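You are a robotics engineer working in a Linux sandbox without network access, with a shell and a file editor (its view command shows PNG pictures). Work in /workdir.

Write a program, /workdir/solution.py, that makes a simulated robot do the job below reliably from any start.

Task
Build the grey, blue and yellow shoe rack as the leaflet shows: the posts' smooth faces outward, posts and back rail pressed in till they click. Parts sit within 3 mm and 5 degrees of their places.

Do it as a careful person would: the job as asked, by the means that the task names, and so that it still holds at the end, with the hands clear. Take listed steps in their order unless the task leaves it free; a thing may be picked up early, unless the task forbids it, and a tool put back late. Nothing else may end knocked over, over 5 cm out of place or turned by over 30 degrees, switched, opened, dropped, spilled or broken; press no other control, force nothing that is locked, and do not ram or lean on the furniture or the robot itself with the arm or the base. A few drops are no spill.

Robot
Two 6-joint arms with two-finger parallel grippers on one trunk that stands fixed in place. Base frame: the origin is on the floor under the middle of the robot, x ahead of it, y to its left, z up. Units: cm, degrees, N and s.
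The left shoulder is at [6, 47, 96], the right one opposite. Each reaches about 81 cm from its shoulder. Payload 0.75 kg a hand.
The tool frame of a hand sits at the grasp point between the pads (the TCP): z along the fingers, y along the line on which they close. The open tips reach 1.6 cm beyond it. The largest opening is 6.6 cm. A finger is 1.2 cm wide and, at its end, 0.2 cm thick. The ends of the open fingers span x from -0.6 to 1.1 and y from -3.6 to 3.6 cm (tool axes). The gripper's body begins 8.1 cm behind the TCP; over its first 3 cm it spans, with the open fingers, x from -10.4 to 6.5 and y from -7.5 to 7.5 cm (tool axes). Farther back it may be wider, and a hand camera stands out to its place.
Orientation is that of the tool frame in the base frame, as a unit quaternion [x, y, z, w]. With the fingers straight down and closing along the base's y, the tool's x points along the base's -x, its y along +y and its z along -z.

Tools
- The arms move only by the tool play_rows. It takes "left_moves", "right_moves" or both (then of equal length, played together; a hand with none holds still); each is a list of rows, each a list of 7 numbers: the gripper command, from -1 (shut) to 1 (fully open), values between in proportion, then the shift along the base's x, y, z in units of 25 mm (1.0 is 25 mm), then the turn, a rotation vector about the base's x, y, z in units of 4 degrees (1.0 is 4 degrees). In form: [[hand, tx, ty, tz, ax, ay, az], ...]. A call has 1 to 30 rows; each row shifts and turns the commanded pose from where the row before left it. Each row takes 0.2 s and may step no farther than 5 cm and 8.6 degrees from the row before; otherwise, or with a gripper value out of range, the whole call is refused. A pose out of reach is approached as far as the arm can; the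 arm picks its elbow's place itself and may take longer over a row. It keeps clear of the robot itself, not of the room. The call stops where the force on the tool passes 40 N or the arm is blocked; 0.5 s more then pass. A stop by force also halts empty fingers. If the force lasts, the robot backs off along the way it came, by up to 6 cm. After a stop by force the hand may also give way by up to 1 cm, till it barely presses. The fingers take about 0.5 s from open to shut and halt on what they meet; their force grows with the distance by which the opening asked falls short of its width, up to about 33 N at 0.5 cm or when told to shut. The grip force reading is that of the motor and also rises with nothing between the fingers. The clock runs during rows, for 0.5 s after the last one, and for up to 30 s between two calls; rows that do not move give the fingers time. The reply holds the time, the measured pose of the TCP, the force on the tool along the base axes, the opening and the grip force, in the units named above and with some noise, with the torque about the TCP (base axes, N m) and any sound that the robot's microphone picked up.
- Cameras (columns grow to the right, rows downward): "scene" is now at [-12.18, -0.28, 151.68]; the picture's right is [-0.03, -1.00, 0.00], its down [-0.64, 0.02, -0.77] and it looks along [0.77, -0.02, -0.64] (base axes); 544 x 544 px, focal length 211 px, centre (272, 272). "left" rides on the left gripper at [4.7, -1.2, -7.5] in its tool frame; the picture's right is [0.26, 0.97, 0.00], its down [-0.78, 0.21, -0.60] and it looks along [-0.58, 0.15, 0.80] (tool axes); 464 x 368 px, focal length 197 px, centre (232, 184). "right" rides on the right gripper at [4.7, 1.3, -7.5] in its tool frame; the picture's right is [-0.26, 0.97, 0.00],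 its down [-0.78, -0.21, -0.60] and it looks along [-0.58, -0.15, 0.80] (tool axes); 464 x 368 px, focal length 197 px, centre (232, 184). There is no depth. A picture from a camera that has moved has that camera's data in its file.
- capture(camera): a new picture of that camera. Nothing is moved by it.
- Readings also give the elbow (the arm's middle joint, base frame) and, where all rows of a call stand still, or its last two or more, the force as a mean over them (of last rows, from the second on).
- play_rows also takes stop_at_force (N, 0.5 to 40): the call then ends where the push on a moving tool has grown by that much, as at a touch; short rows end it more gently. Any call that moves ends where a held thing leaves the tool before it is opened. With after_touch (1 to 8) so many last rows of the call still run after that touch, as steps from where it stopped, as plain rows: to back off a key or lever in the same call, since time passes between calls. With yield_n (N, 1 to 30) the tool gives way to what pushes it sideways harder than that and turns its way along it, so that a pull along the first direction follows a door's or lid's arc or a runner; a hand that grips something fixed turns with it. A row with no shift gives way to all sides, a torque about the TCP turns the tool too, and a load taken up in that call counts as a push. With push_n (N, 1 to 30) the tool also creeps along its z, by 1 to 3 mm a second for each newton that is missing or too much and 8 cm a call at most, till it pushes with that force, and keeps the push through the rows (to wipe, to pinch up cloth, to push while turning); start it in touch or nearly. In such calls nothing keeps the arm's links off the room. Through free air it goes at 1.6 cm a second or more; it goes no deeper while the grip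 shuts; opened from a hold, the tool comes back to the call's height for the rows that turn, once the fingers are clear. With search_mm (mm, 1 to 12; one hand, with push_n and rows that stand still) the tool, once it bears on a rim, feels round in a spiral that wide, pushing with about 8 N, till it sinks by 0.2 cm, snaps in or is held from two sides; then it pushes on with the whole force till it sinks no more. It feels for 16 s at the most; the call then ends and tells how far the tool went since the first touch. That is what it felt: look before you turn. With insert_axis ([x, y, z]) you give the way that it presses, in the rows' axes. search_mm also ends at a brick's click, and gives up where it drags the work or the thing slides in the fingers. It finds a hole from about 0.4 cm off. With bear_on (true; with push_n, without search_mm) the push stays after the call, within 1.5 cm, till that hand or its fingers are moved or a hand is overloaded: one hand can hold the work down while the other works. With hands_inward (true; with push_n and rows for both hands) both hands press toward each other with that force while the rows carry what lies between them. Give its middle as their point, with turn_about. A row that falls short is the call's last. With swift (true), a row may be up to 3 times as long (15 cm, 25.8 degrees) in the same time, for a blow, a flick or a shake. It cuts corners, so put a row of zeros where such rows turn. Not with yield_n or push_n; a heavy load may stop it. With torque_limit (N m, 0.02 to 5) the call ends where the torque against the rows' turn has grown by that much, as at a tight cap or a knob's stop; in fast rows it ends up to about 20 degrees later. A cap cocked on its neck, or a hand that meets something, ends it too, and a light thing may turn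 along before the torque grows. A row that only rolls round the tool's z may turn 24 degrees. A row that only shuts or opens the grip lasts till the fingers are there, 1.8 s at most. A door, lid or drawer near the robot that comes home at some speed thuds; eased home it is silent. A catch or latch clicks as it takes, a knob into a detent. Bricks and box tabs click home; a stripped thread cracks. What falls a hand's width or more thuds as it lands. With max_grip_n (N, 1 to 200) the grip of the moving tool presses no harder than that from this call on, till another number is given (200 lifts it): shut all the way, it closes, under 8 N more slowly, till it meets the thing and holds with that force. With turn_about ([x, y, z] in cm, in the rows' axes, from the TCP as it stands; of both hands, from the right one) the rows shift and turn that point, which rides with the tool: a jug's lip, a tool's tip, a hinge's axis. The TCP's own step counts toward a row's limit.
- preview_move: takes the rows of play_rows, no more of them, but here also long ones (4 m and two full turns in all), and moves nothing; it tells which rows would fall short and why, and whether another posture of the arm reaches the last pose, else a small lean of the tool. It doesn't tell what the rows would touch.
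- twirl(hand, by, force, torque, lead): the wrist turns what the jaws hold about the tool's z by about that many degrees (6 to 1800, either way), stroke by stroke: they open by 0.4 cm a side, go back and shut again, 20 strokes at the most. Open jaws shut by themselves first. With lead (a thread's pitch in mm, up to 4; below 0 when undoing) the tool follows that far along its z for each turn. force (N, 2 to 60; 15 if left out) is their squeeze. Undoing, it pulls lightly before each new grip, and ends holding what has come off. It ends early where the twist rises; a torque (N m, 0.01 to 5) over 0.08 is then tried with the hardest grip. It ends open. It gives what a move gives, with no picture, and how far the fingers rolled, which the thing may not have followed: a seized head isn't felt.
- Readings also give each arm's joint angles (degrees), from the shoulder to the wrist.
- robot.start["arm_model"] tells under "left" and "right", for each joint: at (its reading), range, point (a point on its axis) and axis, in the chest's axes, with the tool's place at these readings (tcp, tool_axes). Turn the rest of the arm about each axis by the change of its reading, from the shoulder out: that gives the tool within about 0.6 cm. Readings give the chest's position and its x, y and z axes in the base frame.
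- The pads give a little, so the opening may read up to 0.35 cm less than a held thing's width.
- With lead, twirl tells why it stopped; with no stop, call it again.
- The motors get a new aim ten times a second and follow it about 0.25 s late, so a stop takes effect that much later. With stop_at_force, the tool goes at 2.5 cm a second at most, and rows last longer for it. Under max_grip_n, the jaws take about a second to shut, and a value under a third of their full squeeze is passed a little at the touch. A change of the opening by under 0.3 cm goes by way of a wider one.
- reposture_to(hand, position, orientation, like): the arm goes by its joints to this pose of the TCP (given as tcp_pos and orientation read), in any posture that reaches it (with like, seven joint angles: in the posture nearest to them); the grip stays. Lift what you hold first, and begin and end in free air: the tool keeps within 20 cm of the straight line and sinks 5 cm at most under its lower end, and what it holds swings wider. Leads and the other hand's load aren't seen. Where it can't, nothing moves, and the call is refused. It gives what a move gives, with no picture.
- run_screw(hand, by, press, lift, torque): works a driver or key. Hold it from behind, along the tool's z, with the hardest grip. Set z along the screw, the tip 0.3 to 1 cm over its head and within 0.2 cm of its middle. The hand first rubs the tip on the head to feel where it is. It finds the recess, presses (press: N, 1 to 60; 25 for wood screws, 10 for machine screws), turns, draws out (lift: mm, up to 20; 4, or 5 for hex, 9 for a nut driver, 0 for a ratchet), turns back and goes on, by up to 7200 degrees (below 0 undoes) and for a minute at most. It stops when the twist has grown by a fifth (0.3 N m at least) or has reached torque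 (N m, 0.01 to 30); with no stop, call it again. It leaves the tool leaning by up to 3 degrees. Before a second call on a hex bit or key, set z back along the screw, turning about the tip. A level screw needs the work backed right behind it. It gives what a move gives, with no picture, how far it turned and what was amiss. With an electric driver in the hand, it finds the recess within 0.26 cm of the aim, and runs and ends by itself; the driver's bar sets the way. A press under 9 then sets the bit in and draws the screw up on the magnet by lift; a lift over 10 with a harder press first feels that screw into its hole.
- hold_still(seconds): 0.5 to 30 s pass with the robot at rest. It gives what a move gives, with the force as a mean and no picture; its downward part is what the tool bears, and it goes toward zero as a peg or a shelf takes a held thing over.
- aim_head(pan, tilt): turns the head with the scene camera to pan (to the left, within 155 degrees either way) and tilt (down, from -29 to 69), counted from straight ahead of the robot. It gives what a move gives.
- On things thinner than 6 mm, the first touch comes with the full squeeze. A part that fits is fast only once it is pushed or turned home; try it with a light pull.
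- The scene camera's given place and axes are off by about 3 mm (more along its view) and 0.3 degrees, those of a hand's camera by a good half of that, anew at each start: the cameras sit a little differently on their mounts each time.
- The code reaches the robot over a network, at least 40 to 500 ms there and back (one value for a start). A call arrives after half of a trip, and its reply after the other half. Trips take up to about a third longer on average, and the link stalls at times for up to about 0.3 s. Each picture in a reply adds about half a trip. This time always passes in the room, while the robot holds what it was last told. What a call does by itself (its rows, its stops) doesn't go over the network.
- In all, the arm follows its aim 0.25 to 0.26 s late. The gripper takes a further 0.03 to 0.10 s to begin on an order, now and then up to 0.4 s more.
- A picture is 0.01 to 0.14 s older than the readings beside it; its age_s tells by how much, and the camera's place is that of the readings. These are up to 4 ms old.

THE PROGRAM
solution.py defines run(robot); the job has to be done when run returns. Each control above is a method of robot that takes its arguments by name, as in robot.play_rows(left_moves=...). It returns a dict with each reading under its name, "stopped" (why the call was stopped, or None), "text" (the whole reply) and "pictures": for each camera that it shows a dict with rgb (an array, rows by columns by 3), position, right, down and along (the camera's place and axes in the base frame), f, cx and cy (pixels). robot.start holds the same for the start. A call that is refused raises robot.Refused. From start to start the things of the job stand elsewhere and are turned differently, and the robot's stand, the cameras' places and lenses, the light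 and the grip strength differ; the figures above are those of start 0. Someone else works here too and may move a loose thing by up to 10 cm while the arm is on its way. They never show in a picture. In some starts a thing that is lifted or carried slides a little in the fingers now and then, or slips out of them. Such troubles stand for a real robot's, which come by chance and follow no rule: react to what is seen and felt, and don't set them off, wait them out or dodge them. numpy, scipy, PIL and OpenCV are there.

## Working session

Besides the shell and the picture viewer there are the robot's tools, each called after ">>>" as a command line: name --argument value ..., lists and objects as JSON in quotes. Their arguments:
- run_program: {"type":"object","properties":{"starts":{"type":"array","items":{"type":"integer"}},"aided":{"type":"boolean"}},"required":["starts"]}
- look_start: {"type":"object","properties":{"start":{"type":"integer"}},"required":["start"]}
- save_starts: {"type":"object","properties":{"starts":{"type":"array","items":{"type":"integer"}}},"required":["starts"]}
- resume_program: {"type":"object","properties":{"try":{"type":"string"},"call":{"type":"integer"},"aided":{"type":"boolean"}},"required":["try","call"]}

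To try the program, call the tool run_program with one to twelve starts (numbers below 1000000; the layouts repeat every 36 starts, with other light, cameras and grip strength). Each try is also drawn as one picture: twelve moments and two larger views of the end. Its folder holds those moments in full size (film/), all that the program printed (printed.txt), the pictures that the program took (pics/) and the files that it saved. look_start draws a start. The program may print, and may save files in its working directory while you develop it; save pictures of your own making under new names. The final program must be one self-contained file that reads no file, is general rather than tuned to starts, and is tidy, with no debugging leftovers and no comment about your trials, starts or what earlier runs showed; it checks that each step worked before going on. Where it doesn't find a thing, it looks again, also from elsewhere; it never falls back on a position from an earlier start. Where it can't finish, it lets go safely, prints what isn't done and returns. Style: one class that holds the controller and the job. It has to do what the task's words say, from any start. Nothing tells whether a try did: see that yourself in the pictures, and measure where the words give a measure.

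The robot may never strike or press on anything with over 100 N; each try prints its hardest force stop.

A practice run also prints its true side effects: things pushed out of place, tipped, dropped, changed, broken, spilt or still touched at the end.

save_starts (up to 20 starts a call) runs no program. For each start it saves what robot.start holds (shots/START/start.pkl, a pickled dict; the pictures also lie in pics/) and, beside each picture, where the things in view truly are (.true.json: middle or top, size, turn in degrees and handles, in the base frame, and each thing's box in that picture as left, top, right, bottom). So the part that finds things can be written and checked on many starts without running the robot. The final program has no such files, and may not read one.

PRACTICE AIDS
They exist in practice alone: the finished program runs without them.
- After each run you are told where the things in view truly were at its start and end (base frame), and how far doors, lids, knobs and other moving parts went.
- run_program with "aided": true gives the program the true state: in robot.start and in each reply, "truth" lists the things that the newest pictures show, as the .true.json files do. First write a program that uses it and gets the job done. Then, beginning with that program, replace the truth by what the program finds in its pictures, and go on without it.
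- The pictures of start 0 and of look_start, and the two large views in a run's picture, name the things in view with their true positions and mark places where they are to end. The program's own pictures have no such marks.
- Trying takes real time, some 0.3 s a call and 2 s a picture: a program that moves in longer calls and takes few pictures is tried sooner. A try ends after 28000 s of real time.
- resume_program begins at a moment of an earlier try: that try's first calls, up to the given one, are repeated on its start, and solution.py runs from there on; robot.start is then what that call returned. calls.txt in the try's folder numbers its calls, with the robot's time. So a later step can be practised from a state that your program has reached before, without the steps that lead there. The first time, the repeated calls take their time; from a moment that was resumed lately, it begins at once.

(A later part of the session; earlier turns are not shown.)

```bash
cd /workdir; cat dev/shapes.py; cat dev/base.py; cat dev/fitshape.py
```

```text
def bend(along, depth, radius):
    along, depth = np.broadcast_arrays(np.asarray(along, float), depth)
    if not radius: return np.stack([-depth, along], -1)
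    angle = np.clip(along / radius, -np.pi / 4, np.pi / 4)
    extra, r = along - angle * radius, radius - depth
    return np.stack([r * np.cos(angle) - extra * np.sin(angle) - radius, r * np.sin(angle) + extra * np.cos(angle)], -1)
def slot(along, half, d0, d1, radius):
    a = bend(along, np.array([d0, d0, d1, d1]), radius); t = unit(bend(along + 1e-4, 0.0, radius) - bend(along - 1e-4, 0., radius))
    return a + np.outer([-1, 1, 1, -1], t) * half
KZ = np.array([0, 0.012, 0.035, 0.07, 0.11, 0.16, 0.25, 0.45, 0.62, 0.74, 0.82, 0.88, 0.93, 0.965, 0.988, 1.0])
def post(P):
    R = P.get('R', 0); corner = R > 0
    H, t = P['H'], P['t']
    W = [P['w0'], P['w0']] + [P['w%d' % i] for i in range(2, 14)] + [P['w15'], P['w15']]
    rings = []
    for z, w in zip(KZ * H, W):
        s = np.array([-w, w])
        if corner:
            q = min(R * np.pi / 4, w - 0.05); s = np.r_[-w, np.linspace(-q, q, 7), w]
        rings.append(np.column_stack([np.vstack([bend(s, 0., R), bend(s, t, R)[::-1]]), np.full(2 * len(s), z)]))
    pieces = [loft(rings)]
    for sg in (-1, 1): pieces.append(prism(slot(sg * P['ps'], P['pw'], P['pd0'], P['pd1'], R), -P['pl'], 0))
    for s in ([0] if corner else [-P['ts'], 0, P['ts']]): pieces.append(prism(slot(s, P['tw'], P['td0'], P['td1'], R), H, 15.9 - P['pl']))
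    return mesh(pieces)
SIDE = dict(H=13.13, t=0.76, pl=1.45, ps=1.55, pw=0.556, pd0=0.31, pd1=0.68, ts=3.12, tw=0.55, td0=0.28, td1=0.62, w0=3.28, w15=3.78,
            **{'w%d' % i: w for i, w in zip(range(2, 14), [2.69,2.21,1.92,1.67,1.58,1.54,1.59,1.75,2.03,2.38,2.93,3.36])})
CORNER = dict(R=2.72, H=13.13, t=0.744, pl=1.45, ps=2.15, pw=0.55, pd0=0.3, pd1=0.66, tw=0.6, td0=0.28, td1=0.62, w0=3.08, w15=3.63,
            **{'w%d' % i: w for i, w in zip(range(2, 14), [2.70,2.37,2.20,2.07,2.03,2.02,2.04,2.11,2.20,2.38,2.73,3.19])})
def corner_site(a, b, R, sx):
    k = R * (1 - np.sqrt(0.5)); return upright(sx * (a - k), b - k, 0, 90 - 45 * sx)
def on(T, xy, z=0): return apply(T, np.column_stack([xy, np.full(len(xy), z)]))
def rounded(a, b, R, inset, n=7):
    c = on(corner_site(a, b, R, 1), bend(np.linspace(-1, 1, n) * R * np.pi / 4, inset, R))[:, :2]
    return np.vstack([c, (c * (-1, 1))[::-1], -c, (c * (1, -1))[::-1]])
def shelf(P):
    a, b, R = P['a'], P['b'], P['R']
    rings = [np.column_stack([rounded(a, b, R, i), np.full(28, z)]) for z, i in ((-1.7, -P['si']), (-P['sz'], -P['si']), (0, 0.))]
    marks = []
    for sx in (1, -1):
        for s in (-1, 1):
            marks.append(on(corner_site(a, b, R, sx), slot(s * P['cs'], P['cw'], P['d0'], P['d1'], R)))
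            marks.append(on(upright(sx * a, P['hy'], 0, 90 - 90 * sx), slot(s * P['hs'], P['hw'], P['d0'], P['d1'], 0)))
    return mesh([loft(rings)], marks)
SHELF = dict(a=12.52, b=13.02, R=2.72, sz=0.3, si=0.08, cs=2.15, cw=0.63, d0=0.24, d1=0.75, hy=-5.51, hs=1.556, hw=0.624)
def rail(P):
    a, R = P['a'], P['R']; b = 0.0
    def ring(z, end):
        s = np.r_[-end, np.linspace(-1, 1, 7) * R * np.pi / 4]
        half = [on(corner_site(a, 0, R, 1), bend(s, d, R), z) for d in (0., P['t'])]
        return np.vstack([np.vstack([h, (h * (-1, 1, 1))[::-1]])[::k] for h, k in zip(half, (1, -1))])
    pieces = [loft([ring(0, P['e0']), ring(P['z1'], P['e1']), ring(P['z2'], P['e2']), ring(P['H'], P['e3'])])]
    for sx in (1, -1):
        for s in (-1, 1): pieces.append(prism(on(corner_site(a, 0, R, sx), slot(s * P['ps'], P['pw'], P['pd0'], P['pd1'], R))[:, :2], -P['pl'], 0))
    return mesh(pieces)
RAIL = dict(a=12.52, R=2.72, t=0.74, e0=3.1, e1=3.1, e2=3.1, e3=3.0, z1=1.5, z2=3.5, H=4.52, ps=2.15, pw=0.55, pd0=0.3, pd1=0.66, pl=1.45)
def board(P):
    pieces = [block(-17, 17, -44, 44, -0.9, 0)]
    for i in (0, 1):
        for j in (0, 1):
            x, y = P['sx'] + 11 * i, P['sy'] + 9 * j; pieces.append(block(x - P['sa'], x + P['sa'], y - P['sb'], y + P['sb'], 0, P['sh']))
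            x, y = P['cx'] + 11 * i, P['cy'] - 9 * j; pieces.append(block(x - P['ca'], x + P['ca'], y - P['cb'], y + P['cb'], 0, P['sh']))
    for c in (P['by'], P['yy']):
        for s in (-1, 1):
            y = sorted([c + s * P['g0'], c + s * P['g1']]); pieces.append(block(P['hx'] - P['ha'], P['hx'] + P['ha'], y[0], y[1], 0, P['hh']))
    for k in 'nf': pieces.append(block(P[k + '0'], P[k + '1'], P['ry'] - P['ra'], P['ry'] + P['ra'], 0, P[k + 'h']))
    return mesh(pieces)
BOARD = dict(sx=-10.5, sy=21.4, sa=3.5, sb=2.5, sh=1.7, cx=-11.2, cy=-20.8, ca=3.2, cb=3.2, by=40.4, yy=-40.6, g0=1.0, g1=2.5, hx=-4, ha=7, hh=5, rx=10.2, r0=2.1, r1=3.1, ry=-26.5, ra=13, rh=1.5)
FR=[(1.6,-0.45,0.85,0.0,0.25),(-1.0,-1.2,1.45,0.0,1.0),(-4.4,-2.3,2.6,0.2,2.2),(-5.6,-2.5,2.6,0.4,2.4),(-8.1,-1.9,1.9,0.5,2.4)]
def fingers(w):
    return mesh([loft([[(x0,s*(w/2+y0),z),(x1,s*(w/2+y0),z),(x1,s*(w/2+y1),z),(x0,s*(w/2+y1),z)] for z,x0,x1,y0,y1 in FR]) for s in (1,-1)])
SIDE = {'H': 13.13, 't': 0.746, 'pl': 1.458, 'ps': 1.538, 'pw': 0.541, 'pd0': 0.255, 'pd1': 0.635, 'ts': 3.092, 'tw': 0.548, 'td0': 0.218, 'td1': 0.626, 'w0': 3.294, 'w15': 3.775, 'w2': 2.644, 'w3': 2.181, 'w4': 1.914, 'w5': 1.634, 'w6': 1.551, 'w7': 1.507, 'w8': 1.558, 'w9': 1.706, 'w10': 1.991, 'w11': 2.35, 'w12': 2.776, 'w13': 3.224}
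CORNER = {'R': 2.678, 'H': 13.13, 't': 0.774, 'pl': 1.461, 'ps': 2.176, 'pw': 0.569, 'pd0': 0.312, 'pd1': 0.666, 'tw': 0.6, 'td0': 0.28, 'td1': 0.64, 'w0': 3.045, 'w15': 3.7, 'w2': 2.641, 'w3': 2.311, 'w4': 2.139, 'w5': 2.022, 'w6': 1.972, 'w7': 1.971, 'w8': 1.989, 'w9': 2.052, 'w10': 2.14, 'w11': 2.314, 'w12': 2.624, 'w13': 3.065}
BOARD = dict(sx=-10.5, sy=21.4, sa=3.6, sb=3, sh=1.6, cx=-10.5, cy=-20.9, ca=3.6, cb=3, by=40.4, yy=-40.6, g0=1.1, g1=2.4, hx=-4, ha=7, hh=4.8, n0=7.3,n1=8.3,nh=1.2,f0=12.2,f1=13.2,fh=2.0, ry=-26.4, ra=12.6)
import numpy as np, time, os, pickle, json
import cv2
from scipy.spatial.transform import Rotation as Rot
np.set_printoptions(precision=2, suppress=True, linewidth=170)
DOWN = np.array([[-1., 0, 0], [0, 1, 0], [0, 0, -1]])
def rz(d): return Rot.from_euler('z', d, degrees=True).as_matrix()
def ry(d): return Rot.from_euler('y', d, degrees=True).as_matrix()
def rx(d): return Rot.from_euler('x', d, degrees=True).as_matrix()
def rvec(R): return np.degrees(Rot.from_matrix(R).as_rotvec())
def rmat(v): return Rot.from_rotvec(np.radians(v)).as_matrix()

def fk(h, q):
    sg = -1 if h == 'left' else 1
    A = rz(sg * q[0]) @ ry(q[1]); B = A @ ry(q[2]); R = B @ rz(sg * q[3]) @ ry(q[4]) @ rz(sg * q[5])
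    return np.array([6., -47. * sg, 96.]) + A @ [5.95, 0, 30] + 30 * B[:, 2] + 19.98 * R[:, 2], R

def ik_all(h, p, R, m=0):
    sg = -1 if h == 'left' else 1
    w = np.array(p, float) - 19.98 * R[:, 2] - np.array([6., -47. * sg, 96.])
    L1, L2, off = np.hypot(5.95, 30), 30., np.arctan2(5.95, 30)
    d = np.linalg.norm(w)
    c = (d * d - L1 * L1 - L2 * L2) / (2 * L1 * L2)
    if abs(c) > 0.99: return []
    e = np.arccos(c)
    q0 = np.arctan2(w[1], w[0])
    q1 = np.arctan2(np.hypot(w[0], w[1]), w[2]) - np.arctan2(L2 * np.sin(e), L1 + L2 * c) - off
    q3 = e + off
    M = (rz(np.degrees(q0)) @ ry(np.degrees(q1 + q3))).T @ R
    q5 = np.arccos(np.clip(M[2, 2], -1, 1)); q4 = np.arctan2(M[1, 2], M[0, 2]); q6 = np.arctan2(M[2, 1], -M[2, 0])
    out = []
    for a, b, c_ in ((q4, q5, q6), (q4 + np.pi, -q5, q6 + np.pi)):
        q = np.degrees([sg * q0, q1, q3, sg * a, b, sg * c_]); q = (q + 180) % 360 - 180
        if abs(q[0]) < 175 - m and -104 + m < q[1] < 70 - m and q[2] < 178 - m and abs(q[3]) < 175 - m and -105 + m < q[4] < 126 - m and abs(q[5]) < 175 - m: out.append(q)
    return out

class X:
    def __init__(s, robot):
        s.robot = robot
        s.r = robot.start
        s.cmd = {h: s.pose(h) for h in ('left', 'right')}
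        s.g = {h: 1.0 if s.r[h + '_width'] > 6 else -1.0 for h in ('left', 'right')}
        s.log = []; s.calls = [({}, {k: v for k, v in s.r.items() if k != 'pictures'})]
    def pose(s, h):
        return np.array(s.r[h + '_tcp_pos'], float), Rot.from_quat(s.r[h + '_orientation']).as_matrix()
    def q(s, h): return np.delete(np.array(s.r[h + '_joint angles']), 2)
    def play(s, h, rows, **kw):
        for i in range(0, len(rows), 30):
            a = {h + '_moves': [list(map(float, r)) for r in rows[i:i + 30]], **kw}
            s.r = s.robot.play_rows(**a); s.calls.append((a, s.r))
            if s.r['stopped']: print('stopped', s.r['stopped']); s.cmd[h] = s.pose(h); break
            if 'sound' in s.r['text'] or 'click' in s.r['text']: print([l for l in s.r['text'].split('\n') if 'sound' in l or 'click' in l])
    def path(s, h, poses, **kw):
        p0, R0 = s.cmd[h]; rows = []
        for p, R in poses:
            rows.append([s.g[h], *((p - p0) / 2.5), *(rvec(R @ R0.T) / 4)]); p0, R0 = p, R
        s.cmd[h] = (p0, R0)
        s.play(h, rows, **kw)
    def report(s, h, p, R):
        q, Q = s.pose(h)
        print(h, 'to', np.round(p, 1), 'err', q - p, rvec(Q @ R.T).round(1), 'F', s.r[h + '_ft_force'], 'J', s.q(h))
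    def move(s, h, p, R, step=3.0, turn=7.0, grip=None, **kw):
        p = np.array(p, float); p0, R0 = s.cmd[h]
        if not ik_all(h, p, R): print('NO IK', h, p); return False
        if grip is not None: s.g[h] = grip
        rv = rvec(R @ R0.T)
        n = max(1, int(np.ceil(max(np.linalg.norm(p - p0) / step, np.linalg.norm(rv) / turn))))
        s.path(h, [(p0 + (p - p0) * t, rmat(rv * t) @ R0) for t in np.arange(1, n + 1) / n], **kw)
        s.report(h, p, R); return True
    def jmove(s, h, p, R, grip=None):
        p = np.array(p, float); sol = ik_all(h, p, R)
        if not sol: print('NO IK', h, p); return False
        if grip is not None: s.g[h] = grip
        q0 = min(ik_all(h, *s.cmd[h]), key=lambda q: np.abs(q - s.q(h)).sum()); q1 = min(sol, key=lambda q: np.abs(q - q0).sum())
        n = max(1, int(np.abs(q1 - q0).max() / 7))
        while True:
            P = [fk(h, q0 + (q1 - q0) * t) for t in np.arange(n + 1) / n]
            if all(np.linalg.norm(a[0] - b[0]) < 3.5 and np.linalg.norm(rvec(a[1] @ b[1].T)) < 8 for a, b in zip(P, P[1:])): break
            n += 1
        s.path(h, P[1:]); s.report(h, p, R); return True
    def shot(s, cam, name):
        r = s.robot.capture(camera=cam)
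        s.log.append((name, cam, dict(r), dict(s.r)))
        return r['pictures'][cam]
    def truth(s, name):
        return [(t['centre'], t.get('yaw'), t.get('tilt')) for t in s.log[-1][2].get('truth', []) if t['name'] == name]
    def grip(x, h, g, n=4, **kw):
        x.g[h] = g
        x.play(h, [[g, 0, 0, 0, 0, 0, 0]] * n, **kw)
        print('grip', h, x.r[h + '_width'], x.r[h + '_gripper_force'])
    def view(x, h, eye, at, up, name, j=False):
        p, R = campose(h, eye, at, up)
        if (x.jmove if j else x.move)(h, p, R): x.shot(h, name)
    def save(s):
        pickle.dump(s.log, open('log.pkl', 'wb')); pickle.dump(s.calls, open('calls.pkl', 'wb'))

def camR(h, along, up=(0, 0, 1)):
    sg = 1 if h == 'left' else -1
    a = np.array([-0.58, 0.15 * sg, 0.80]); a /= np.linalg.norm(a)
    d = np.array([-0.78, 0.21 * sg, -0.60]); d -= a * (d @ a); d /= np.linalg.norm(d)
    A = np.array(along, float); A /= np.linalg.norm(A)
    D = np.array(up, float); D = D - A * (D @ A); D /= np.linalg.norm(D)
    return np.column_stack([A, D, np.cross(A, D)]) @ np.column_stack([a, d, np.cross(a, d)]).T

def campose(h, eye, at, up=(0, 0, 1)):
    R = camR(h, np.array(at, float) - eye, up)
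    sg = 1 if h == 'left' else -1
    return np.array(eye, float) - R @ np.array([4.7, -1.25 * sg, -7.5]), R
import pickle,sys,time,glob
exec(open('src/a_geom.py').read()); exec(open('src/b_see.py').read()); exec(open('dev/shapes.py').read())
np.set_printoptions(precision=2,suppress=True,linewidth=170)
rng=np.random.default_rng(0)
def tool(r,h): return frame(r[h+'_tcp_pos'],Rotation.from_quat(r[h+'_orientation']).as_matrix())
def mkview(l,grey=None):
    p=l[2]['pictures'][l[1]]; rgb=p['rgb']
    if grey is None:
        im=rgb.astype(np.float32); d=im[(im.max(2)<80)&(im.max(2)>20)].mean(0)+3; d=d/d[1]
        grey=165*d*(np.exp([-.04,0,.04]) if l[1]=='scene' else np.exp([-.12,0,.14]))
    v=make_view(p,grey); v.cam=l[1]
    if l[1]!='scene':
        F=fingers(l[3][l[1]+'_width']); X=apply(inv(v.T)@tool(l[3],l[1]),F.V); m=np.zeros(rgb.shape[:2],np.uint8)
        for f in F.F:
            if X[f,2].min()>0.3: cv2.fillConvexPoly(m,np.round(pixels(v,X[f])).astype(np.int32),1)
        dark=(cv2.GaussianBlur(v.rgb,(0,0),1).max(2)<0.5*grey.max()).astype(np.uint8)
        near=cv2.dilate(m,np.ones((25,25),np.uint8))
        m=cv2.dilate(cv2.erode(m,np.ones((13,13),np.uint8))|(near&dark),np.ones((5,5),np.uint8))
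        v.free=1-m.astype(np.float32)
    return v
def B(shape,colour): return Rec(shape=shape,colour=colour)
def COV(a,b): return np.diag(np.r_[np.ones(3)*a,np.ones(3)*b]**2)
def fit(views,body,T,cov,count=2500):
    return refine(views,body,search(views,body,T,cov,rng,count),T,cov)
def draw(v,items,sc=1,box=None,gam=0.75):
    im=(255*(v.rgb[:,:,::-1]/255.)**gam).astype(np.uint8)
    im=cv2.resize(im,None,fx=sc,fy=sc,interpolation=cv2.INTER_CUBIC)
    U=[]
    for body,T in items:
        s=outline(v,body,T,1.5 if sc>1.4 else 2); X,uv,n,_=placed(v,T,s,np.zeros(3)); U.append(uv)
        for p,k in zip(uv,s.kind): cv2.circle(im,tuple(np.round((p+0.5)*sc-0.5).astype(int)),1 if sc>3 else 0,[(0,0,255),(0,255,0),(255,0,255)][k],-1)
    if box:
        U=np.vstack(U); c=(U.min(0)+U.max(0))/2*sc if len(U) else np.zeros(2)
        im=cv2.getRectSubPix(im,box,tuple(float(round(x)) for x in c))
    return np.ascontiguousarray(im if getattr(v,'cam','')=='scene' else im[::-1,::-1])
def bundle(make,P,names,colour,views,Ts,sched=(4,3,3,2,2,2,1.5,1.5,1.5),psig=0.3,crease=0.3,tsig=1.0):
    P=dict(P); P0=dict(P); nv=len(views); m=len(names)
    for r in sched:
        shape=make(P); dV=[(make({**P,k:P[k]+1e-4}).V-shape.V)/1e-4 for k in names]
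        Js,rs,ws=[],[],[]
        for j,(v,T) in enumerate(zip(views,Ts)):
            s=outline(v,B(shape,colour),T,2)
            if len(s.kind)<3: continue
            X,uv,n,g=placed(v,T,s,T[:3,3]); d,w=measure(v,colour if isinstance(colour,str) else colour[j],s.kind,uv,n,r); w=w*np.where(s.kind==1,crease,1)
            J=np.zeros((len(d),m+6*nv)); J[:,m+6*j:m+6*j+6]=g
            ia,ib=shape.index[s.edge].T
            for k in range(m): J[:,k]=np.sum(((dV[k][ia]*(1-s.t[:,None])+dV[k][ib]*s.t[:,None])@T[:3,:3].T)*g[:,:3],1)
            Js.append(J);rs.append(d);ws.append(w)
        J=np.vstack(Js);d=np.concatenate(rs);w0=np.concatenate(ws); x=np.zeros(J.shape[1])
        L=np.r_[np.full(m,1/psig**2),np.tile([1,1,1,.05,.05,.05],nv)/tsig**2]; x0=np.r_[[P0[k]-P[k] for k in names],np.zeros(6*nv)]
        for it in range(6):
            e=d-J@x; w=w0/(1+(e/(0.3*r))**2)**(1 if it<2 else 2)
            A=(J*w[:,None]).T@J+np.diag(L); x=np.linalg.solve(A,(J*w[:,None]).T@d+L*x0)
        for k,nm in enumerate(names): P[nm]+=x[k]
        for j in range(nv): Ts[j]=moved(Ts[j],x[m+6*j:m+6*j+3],x[m+6*j+3:m+6*j+6])
    e=d-J@x; print('rms %.3f inl %.2f'%(np.sqrt(np.sum(w*e*e)/w.sum()),np.mean(np.abs(e[w0>0.3])<0.6)))
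    sd=np.sqrt(np.diag(np.linalg.inv(A)))*0.5
    print(' '.join('%s=%.3f(%d)'%(k,P[k],1000*sd[i]) for i,k in enumerate(names)))
    return P
def sheet(ims,cols,path='/tmp/m.png'):
    ims=list(ims)
    while len(ims)%cols: ims.append(np.zeros_like(ims[0]))
    cv2.imwrite(path,np.vstack([np.hstack(ims[i:i+cols]) for i in range(0,len(ims),cols)]))
```

View /workdir/start0/pics/000_scene.png

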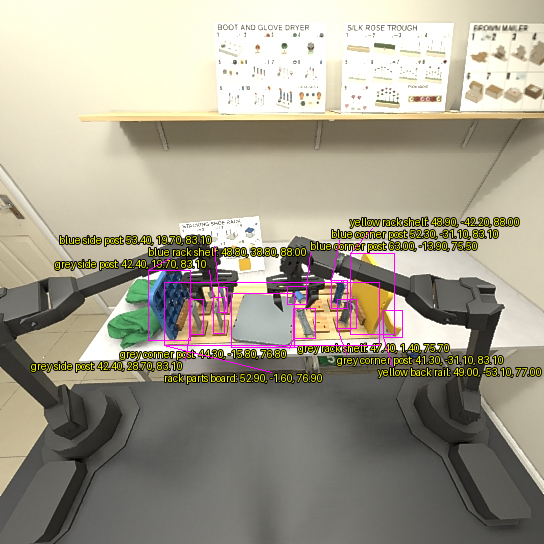

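```bash
cd /workdir; cat dev/e6.py; cat dev/surv.py dev/fake.py; ls runs; ls shots/0 shots/0/pics; cat shots/0/pics/000_scene.true.json | head -c 3000
```

```text
def run(robot):
    x = X(robot)
    x.report = lambda *a: None
    b = np.array([t for t in robot.start['truth'] if t['name'] == 'rack parts board'][0]['centre']); b[2] = 0
    for h, s in (('left', 1), ('right', -1)):
        p, R = x.cmd[h]
        x.move(h, p + [0, 0, 5], DOWN)
        x.jmove(h, [26, 40 * s, 112], DOWN)
    x.r = robot.aim_head(pan=0, tilt=50); x.shot('scene', 'scene')
    def at(h, d, pitch, az):
        R = rz(az) @ ry(-pitch) @ DOWN
        if x.jmove(h, b + d, R): x.shot(h, 'survey')
    at('right', [-12, -52, 110], 5, 0)
    at('right', [-16, -24, 109], 0, 10)
    at('right', [0, -28, 109], 15, 10)
    x.jmove('right', [26, -40, 112], DOWN)
    at('left', [-10, 28, 109], 5, -10)
    at('left', [-14, 12, 108], 25, -45)
    if abs(b[0] - 43.6) < 0.05:
        h, o, sg = ('left', 'right', -1) if abs(b[0] - 43.6) < 0.05 else ('right', 'left', 1)
        x.jmove('left', [26, 40, 112], DOWN)
        T = np.array([44, 2 * sg, 112.]); u = np.array([0, sg, 0.]); c = T - 7 * u
        H = rx(90 * sg) @ DOWN
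        x.jmove(h, T, H)
        for g, rolls in ((1, (90, 45, 0, -45, -90, -150)), (-1, (-150, -90, 0))):
            x.grip(h, g)
            for roll in rolls:
                x.move(h, T, H @ rz(roll * sg))
                x.view(o, c + [-24, 0, 0] + 5 * u, c, u, 'hand%d %d' % (g, roll), j=True)
        for g in (-1, -0.75, -0.4, 0, 0.4, 1):
            x.grip(h, g); x.shot(h, 'own')
    x.save()
import cv2,sys,pickle,numpy as np
ims=[]
for a in sys.argv[1].split(','):
    run,i=a.split(':'); L=pickle.load(open(f'runs/{run}/log.pkl','rb')); l=L[int(i)]; im=l[2]['pictures'][l[1]]['rgb'][:,:,::-1]
    im=np.ascontiguousarray(im[::-1,::-1]) if l[1]!='scene' else cv2.resize(im[110:326,136:408],(464,368),interpolation=cv2.INTER_CUBIC)
    cv2.putText(im,a,(5,20),0,0.6,(0,0,255),2); ims.append(im)
cols=int(sys.argv[2])
while len(ims)%cols: ims.append(np.zeros_like(ims[0]))
cv2.imwrite('/tmp/m2.png',np.vstack([np.hstack(ims[i:i+cols]) for i in range(0,len(ims),cols)]))
"""kinematic dry run: catches IK / branch trouble before using the simulator"""
import sys,pickle,numpy as np
src=open('solution.py').read(); G={}; exec(src,G)
Rot=G['Rot']
class Fake:
    def __init__(s,n):
        s.start=pickle.load(open(f'shots/{n}/start.pkl','rb')); s.start['truth']=__import__('json').load(open(f'shots/{n}/pics/000_scene.true.json'))['things']; s.r=dict(s.start)
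    def play_rows(s,**k):
        for h in ('left','right'):
            for row in k.get(h+'_moves',[]):
                p=np.array(s.r[h+'_tcp_pos'])+2.5*np.array(row[1:4]); R=G['rmat'](4*np.array(row[4:]))@Rot.from_quat(s.r[h+'_orientation']).as_matrix()
                q0=np.delete(np.array(s.r[h+'_joint angles']),2); sol=G['ik_all'](h,p,R)
                if not sol: print('!!! path no ik',h,p); continue
                q=min(sol,key=lambda q:np.abs(q-q0).sum())
                if np.abs(q-q0).max()>40: print('!!! jump',h,q0,q)
                s.r[h+'_tcp_pos']=p; s.r[h+'_orientation']=Rot.from_matrix(R).as_quat(); s.r[h+'_joint angles']=np.insert(q,2,0)
        return dict(s.r)
    def aim_head(s,**k): return dict(s.r)
    def capture(s,camera): return {'pictures':s.start['pictures'],'truth':[]}
G['X'].save=lambda s:None
G['run'](Fake(int(sys.argv[1])))
003_start3
004_start5
005_start5
006_start3
007_start3
008_start3
009_start3
010_start3
010_start5
011_start34
012_start34
013_start0
013_start1
013_start10
013_start11
013_start2
013_start3
013_start34
013_start4
013_start5
013_start7
013_start8
013_start9
shots/0:
pics
start.pkl

shots/0/pics:
000_left.json
000_left.png
000_left.true.json
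000_right.json
000_right.png
000_right.true.json
000_scene.json
000_scene.png
000_scene.true.json
{"time_s": 0.0, "things": [{"name": "grey rack shelf", "centre": [47.4, 1.4, 75.7], "size": [25.2, 26.2, 1.7], "yaw": -99.0, "tilt": 0, "foot_top_z": [74.9, 76.6], "box": [231, 293, 294, 347]}, {"name": "grey corner post", "centre": [44.3, -15.8, 76.8], "size": [4.4, 4.4, 15.9], "yaw": -80.0, "tilt": 90, "foot_top_z": [73.7, 80.0], "box": [293, 308, 315, 338]}, {"name": "grey corner post", "centre": [41.3, -31.1, 83.1], "size": [4.4, 4.4, 15.9], "yaw": -90.0, "tilt": 0, "foot_top_z": [75.1, 91.0], "box": [337, 299, 356, 328]}, {"name": "grey side post", "centre": [42.4, 19.7, 83.1], "size": [0.8, 7.7, 15.9], "yaw": -90.0, "tilt": 0, "foot_top_z": [75.1, 91.0], "box": [213, 297, 224, 333]}, {"name": "grey side post", "centre": [42.4, 28.7, 83.1], "size": [0.8, 7.7, 15.9], "yaw": -90.0, "tilt": 0, "foot_top_z": [75.1, 91.0], "box": [189, 299, 203, 334]}, {"name": "blue rack shelf", "centre": [48.8, 38.8, 88.0], "size": [25.2, 26.2, 1.7], "yaw": 0.0, "tilt": 90, "foot_top_z": [74.9, 101.1], "box": [148, 270, 190, 340]}, {"name": "blue corner post", "centre": [63.0, -13.9, 75.5], "size": [4.4, 4.4, 15.9], "yaw": 119.0, "tilt": 87, "foot_top_z": [72.0, 78.9], "box": [287, 286, 306, 304]}, {"name": "blue corner post", "centre": [52.3, -31.1, 83.1], "size": [4.4, 4.4, 15.9], "yaw": -90.0, "tilt": 0, "foot_top_z": [75.1, 91.0], "box": [331, 280, 347, 308]}, {"name": "blue side post", "centre": [53.4, 19.7, 83.1], "size": [0.8, 7.7, 15.9], "yaw": -90.0, "tilt": 0, "foot_top_z": [75.1, 91.0], "box": [218, 287, 227, 312]}, {"name": "blue side post", "centre": [53.4, 28.7, 83.1], "size": [0.8, 7.7, 15.9], "yaw": -90.0, "tilt": 0, "foot_top_z": [75.1, 91.0]}, {"name": "yellow rack shelf",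 "centre": [48.9, -42.2, 88.0], "size": [25.2, 26.2, 1.7], "yaw": 0.0, "tilt": 90, "foot_top_z": [74.9, 101.1], "box": [350, 253, 394, 334]}, {"name": "yellow back rail", "centre": [49.0, -53.1, 77.0], "size": [25.0, 3.7, 6.0], "yaw": -6.0, "tilt": 0, "foot_top_z": [74.0, 79.9], "box": [383, 310, 402, 337]}, {"name": "rack parts board", "centre": [52.9, -1.6, 76.9], "size": [88.0, 34.0, 5.9], "yaw": -90.0, "tilt": 0, "foot_top_z": [74.0, 79.9], "box": [164, 282, 379, 345]}]}
```

```bash
cd /workdir; python3 dev/surv.py 013_start0:0,013_start0:1,013_start0:2,013_start0:3,013_start0:4,013_start0:5 3; ls runs/003_start3 runs/003_start3/pics runs/006_start3/pics pics | head -80
```

```text
pics:

runs/003_start3:
pics

runs/003_start3/pics:
000_left.json
000_left.png
000_right.json
000_right.png
000_scene.json
000_scene.png

runs/006_start3/pics:
000_left.json
000_left.png
000_right.json
000_right.png
000_scene.json
000_scene.png
003_right.json
003_right.png
006_right.json
006_right.png
008_right.json
008_right.png
010_right.json
010_right.png
013_right.json
013_right.png
015_right.json
015_right.png
017_right.json
017_right.png
020_right.json
020_right.png
022_right.json
022_right.png
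026_right.json
026_right.png
029_left.json
029_left.png
032_left.json
032_left.png
034_left.json
034_left.png
037_left.json
037_left.png
040_left.json
040_left.png
```

View /tmp/m2.png

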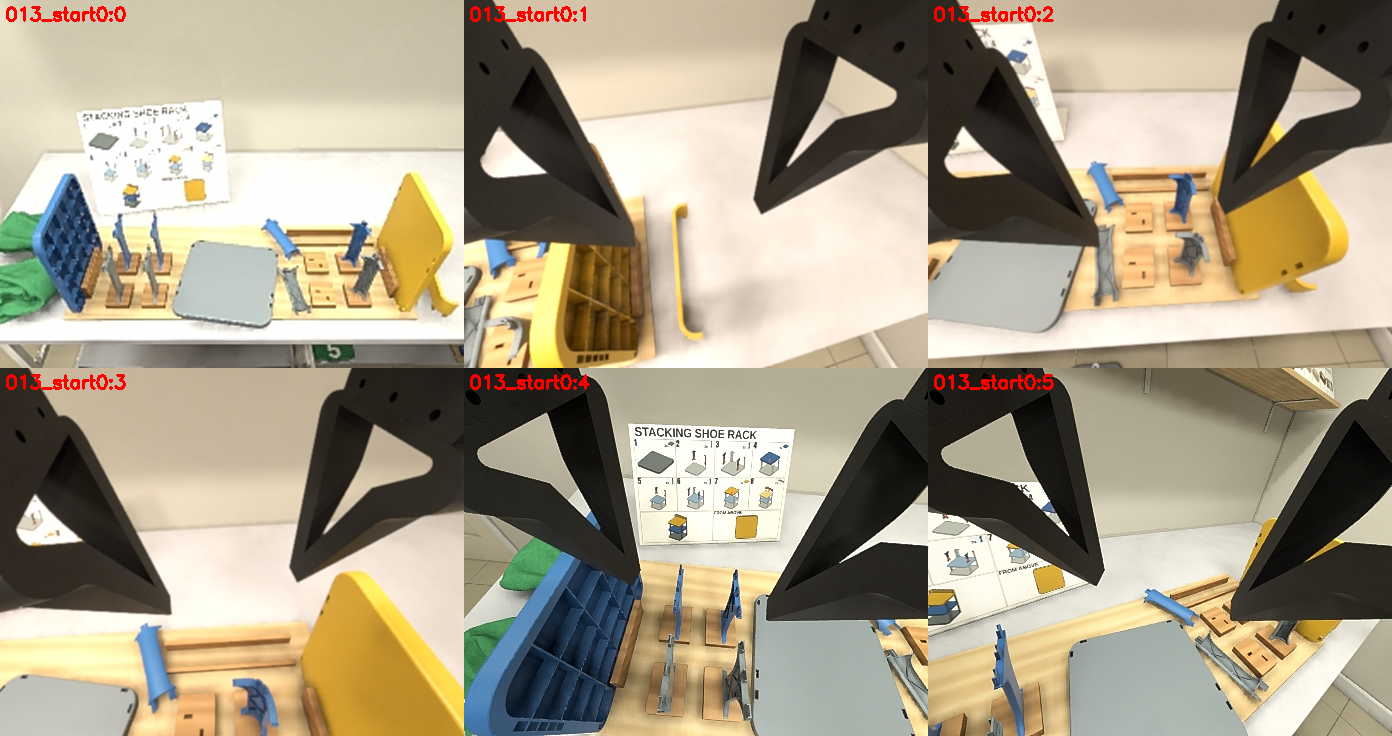

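```bash
cd /workdir; python3 - <<'EOF'
import pickle,numpy as np
C=pickle.load(open('runs/010_start3/calls.pkl','rb'))
for a,r in C[5:7]:
    print({k:v for k,v in r.items() if k not in('truth','pictures')})
s=pickle.load(open('shots/0/start.pkl','rb')); print(s.keys()); p=s['pictures']['left']; print({k:v for k,v in p.items() if k!='rgb'})
L=pickle.load(open('runs/013_start0/log.pkl','rb')); print(L[1][2].keys()); print(L[1][2]['text'][:600])
import json,glob
for n in (0,1,2,3,4,5,7,8,9,10,11):
    L=pickle.load(open(f'runs/013_start{n}/log.pkl','rb')); T=L[0][2]['truth']
    b=[t for t in T if t['name']=='rack parts board'][0]
    print(n,b['centre'],b['yaw'],[(t['name'][:9],t['centre'],t.get('yaw'),t.get('size')) for t in T if not any(k in t['name'] for k in('post','shelf','rail','board'))])
EOF
```

```text
{'stopped': None, 'text': "time_s: 9.0\nleft_tcp_pos: [20.4, 24.94, 112.53]\nleft_orientation: [-0.001, 1.0, -0.002, 0.001]\nleft_ft_force: [3.9, -4.5, 3.0]\nleft_wrist_torque: [-0.03, 0.0, -0.09]\nleft_width: 6.62\nleft_gripper_force: 0.1\nleft_joint angles: [56.9, -17.0, 0.0, 95.4, 0.0, 101.5, 57.0]\nleft_elbow: [4.43, 49.38, 126.82]\nright_tcp_pos: [34.41, -33.2, 93.62]\nright_orientation: [-0.383, 0.924, 0.009, -0.014]\nright_ft_force: [0.2, -0.6, -4.5]\nright_wrist_torque: [0.04, -0.05, 0.03]\nright_width: 0.59\nright_gripper_force: 21.0\nright_joint angles: [25.2, -2.0, 0.0, 116.8, 1.3, 66.7, -20.4]\nright_elbow: [10.37, -44.55, 126.4]\nright joints allow a turn about the tool's z of: [190.0, -150.0]\nchest position: [-0.0, -0.0, 96.0]\nchest axes: [[1.0, 0.0, 0.0], [0.0, 1.0, 0.0], [0.0, 0.0, 1.0]]\nhead pan, tilt: [-9.6, 62.2]", 'time_s': 9.0, 'left_tcp_pos': [20.4, 24.94, 112.53], 'left_orientation': [-0.001, 1.0, -0.002, 0.001], 'left_ft_force': [3.9, -4.5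, 3.0], 'left_wrist_torque': [-0.03, 0.0, -0.09], 'left_width': 6.62, 'left_gripper_force': 0.1, 'left_joint angles': [56.9, -17.0, 0.0, 95.4, 0.0, 101.5, 57.0], 'left_elbow': [4.43, 49.38, 126.82], 'right_tcp_pos': [34.41, -33.2, 93.62], 'right_orientation': [-0.383, 0.924, 0.009, -0.014], 'right_ft_force': [0.2, -0.6, -4.5], 'right_wrist_torque': [0.04, -0.05, 0.03], 'right_width': 0.59, 'right_gripper_force': 21.0, 'right_joint angles': [25.2, -2.0, 0.0, 116.8, 1.3, 66.7, -20.4], 'right_elbow': [10.37, -44.55, 126.4], "right joints allow a turn about the tool's z of": [190.0, -150.0], 'chest position': [-0.0, -0.0, 96.0], 'chest axes': [[1.0, 0.0, 0.0], [0.0, 1.0, 0.0], [0.0, 0.0, 1.0]], 'head pan, tilt': [-9.6, 62.2]}
{'stopped': None, 'text': "time_s: 10.8\nleft_tcp_pos: [20.39, 24.96, 112.52]\nleft_orientation: [-0.001, 1.0, -0.001, 0.001]\nleft_ft_force: [3.6, -3.2, 2.6]\nleft_wrist_torque: [-0.06, -0.04, -0.05]\nleft_width: 6.62\nleft_gripper_force: 0.1\nleft_joint angles: [56.9, -17.1, 0.0, 95.4, 0.0, 101.5, 57.0]\nleft_elbow: [4.43, 49.38, 126.82]\nright_tcp_pos: [34.78, -33.0, 109.74]\nright_orientation: [-0.383, 0.923, 0.01, -0.009]\nright_ft_force: [-3.3, -1.8, -3.1]\nright_wrist_torque: [0.07, -0.01, 0.12]\nright_width: 0.59\nright_gripper_force: 21.4\nright_joint angles: [25.2, -6.5, 0.0, 90.3, 1.2, 97.2, -19.8]\nright_elbow: [8.3, -45.81, 126.48]\nright joints allow a turn about the tool's z of: [190.0, -150.0]\nchest position: [-0.0, -0.0, 96.0]\nchest axes: [[1.0, 0.0, 0.0], [0.0, 1.0, 0.0], [0.0, 0.0, 1.0]]\nhead pan, tilt: [-9.6, 62.2]", 'time_s': 10.8, 'left_tcp_pos': [20.39, 24.96, 112.52], 'left_orientation': [-0.001, 1.0, -0.001, 0.001], 'left_ft_force': [3.6, -3.2, 2.6], 'left_wrist_torque': [-0.06, -0.04, -0.05], 'left_width': 6.62, 'left_gripper_force':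 0.1, 'left_joint angles': [56.9, -17.1, 0.0, 95.4, 0.0, 101.5, 57.0], 'left_elbow': [4.43, 49.38, 126.82], 'right_tcp_pos': [34.78, -33.0, 109.74], 'right_orientation': [-0.383, 0.923, 0.01, -0.009], 'right_ft_force': [-3.3, -1.8, -3.1], 'right_wrist_torque': [0.07, -0.01, 0.12], 'right_width': 0.59, 'right_gripper_force': 21.4, 'right_joint angles': [25.2, -6.5, 0.0, 90.3, 1.2, 97.2, -19.8], 'right_elbow': [8.3, -45.81, 126.48], "right joints allow a turn about the tool's z of": [190.0, -150.0], 'chest position': [-0.0, -0.0, 96.0], 'chest axes': [[1.0, 0.0, 0.0], [0.0, 1.0, 0.0], [0.0, 0.0, 1.0]], 'head pan, tilt': [-9.6, 62.2]}
dict_keys(['stopped', 'text', 'time_s', 'left_tcp_pos', 'left_orientation', 'left_ft_force', 'left_wrist_torque', 'left_width', 'left_gripper_force', 'left_joint angles', 'left_elbow', 'right_tcp_pos', 'right_orientation', 'right_ft_force', 'right_wrist_torque', 'right_width', 'right_gripper_force', 'right_joint angles', 'right_elbow', 'chest position', 'chest axes', 'head pan, tilt', 'pictures', 'arm_model'])
{'position': array([ 27.02,  14.41, 111.62]), 'right': array([-0.2541,  0.967 ,  0.0179]), 'down': array([0.7837, 0.1951, 0.5898]), 'along': array([ 0.5668,  0.1639, -0.8074]), 'f': 197.1, 'cx': 232.0, 'cy': 184.0, 'age_s': 0.099}
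dict_keys(['stopped', 'text', 'taken', 'truth', 'pictures'])
takenTraceback (most recent call last):
  File "<stdin>", line 10, in <module>
IndexError: list index out of range
```

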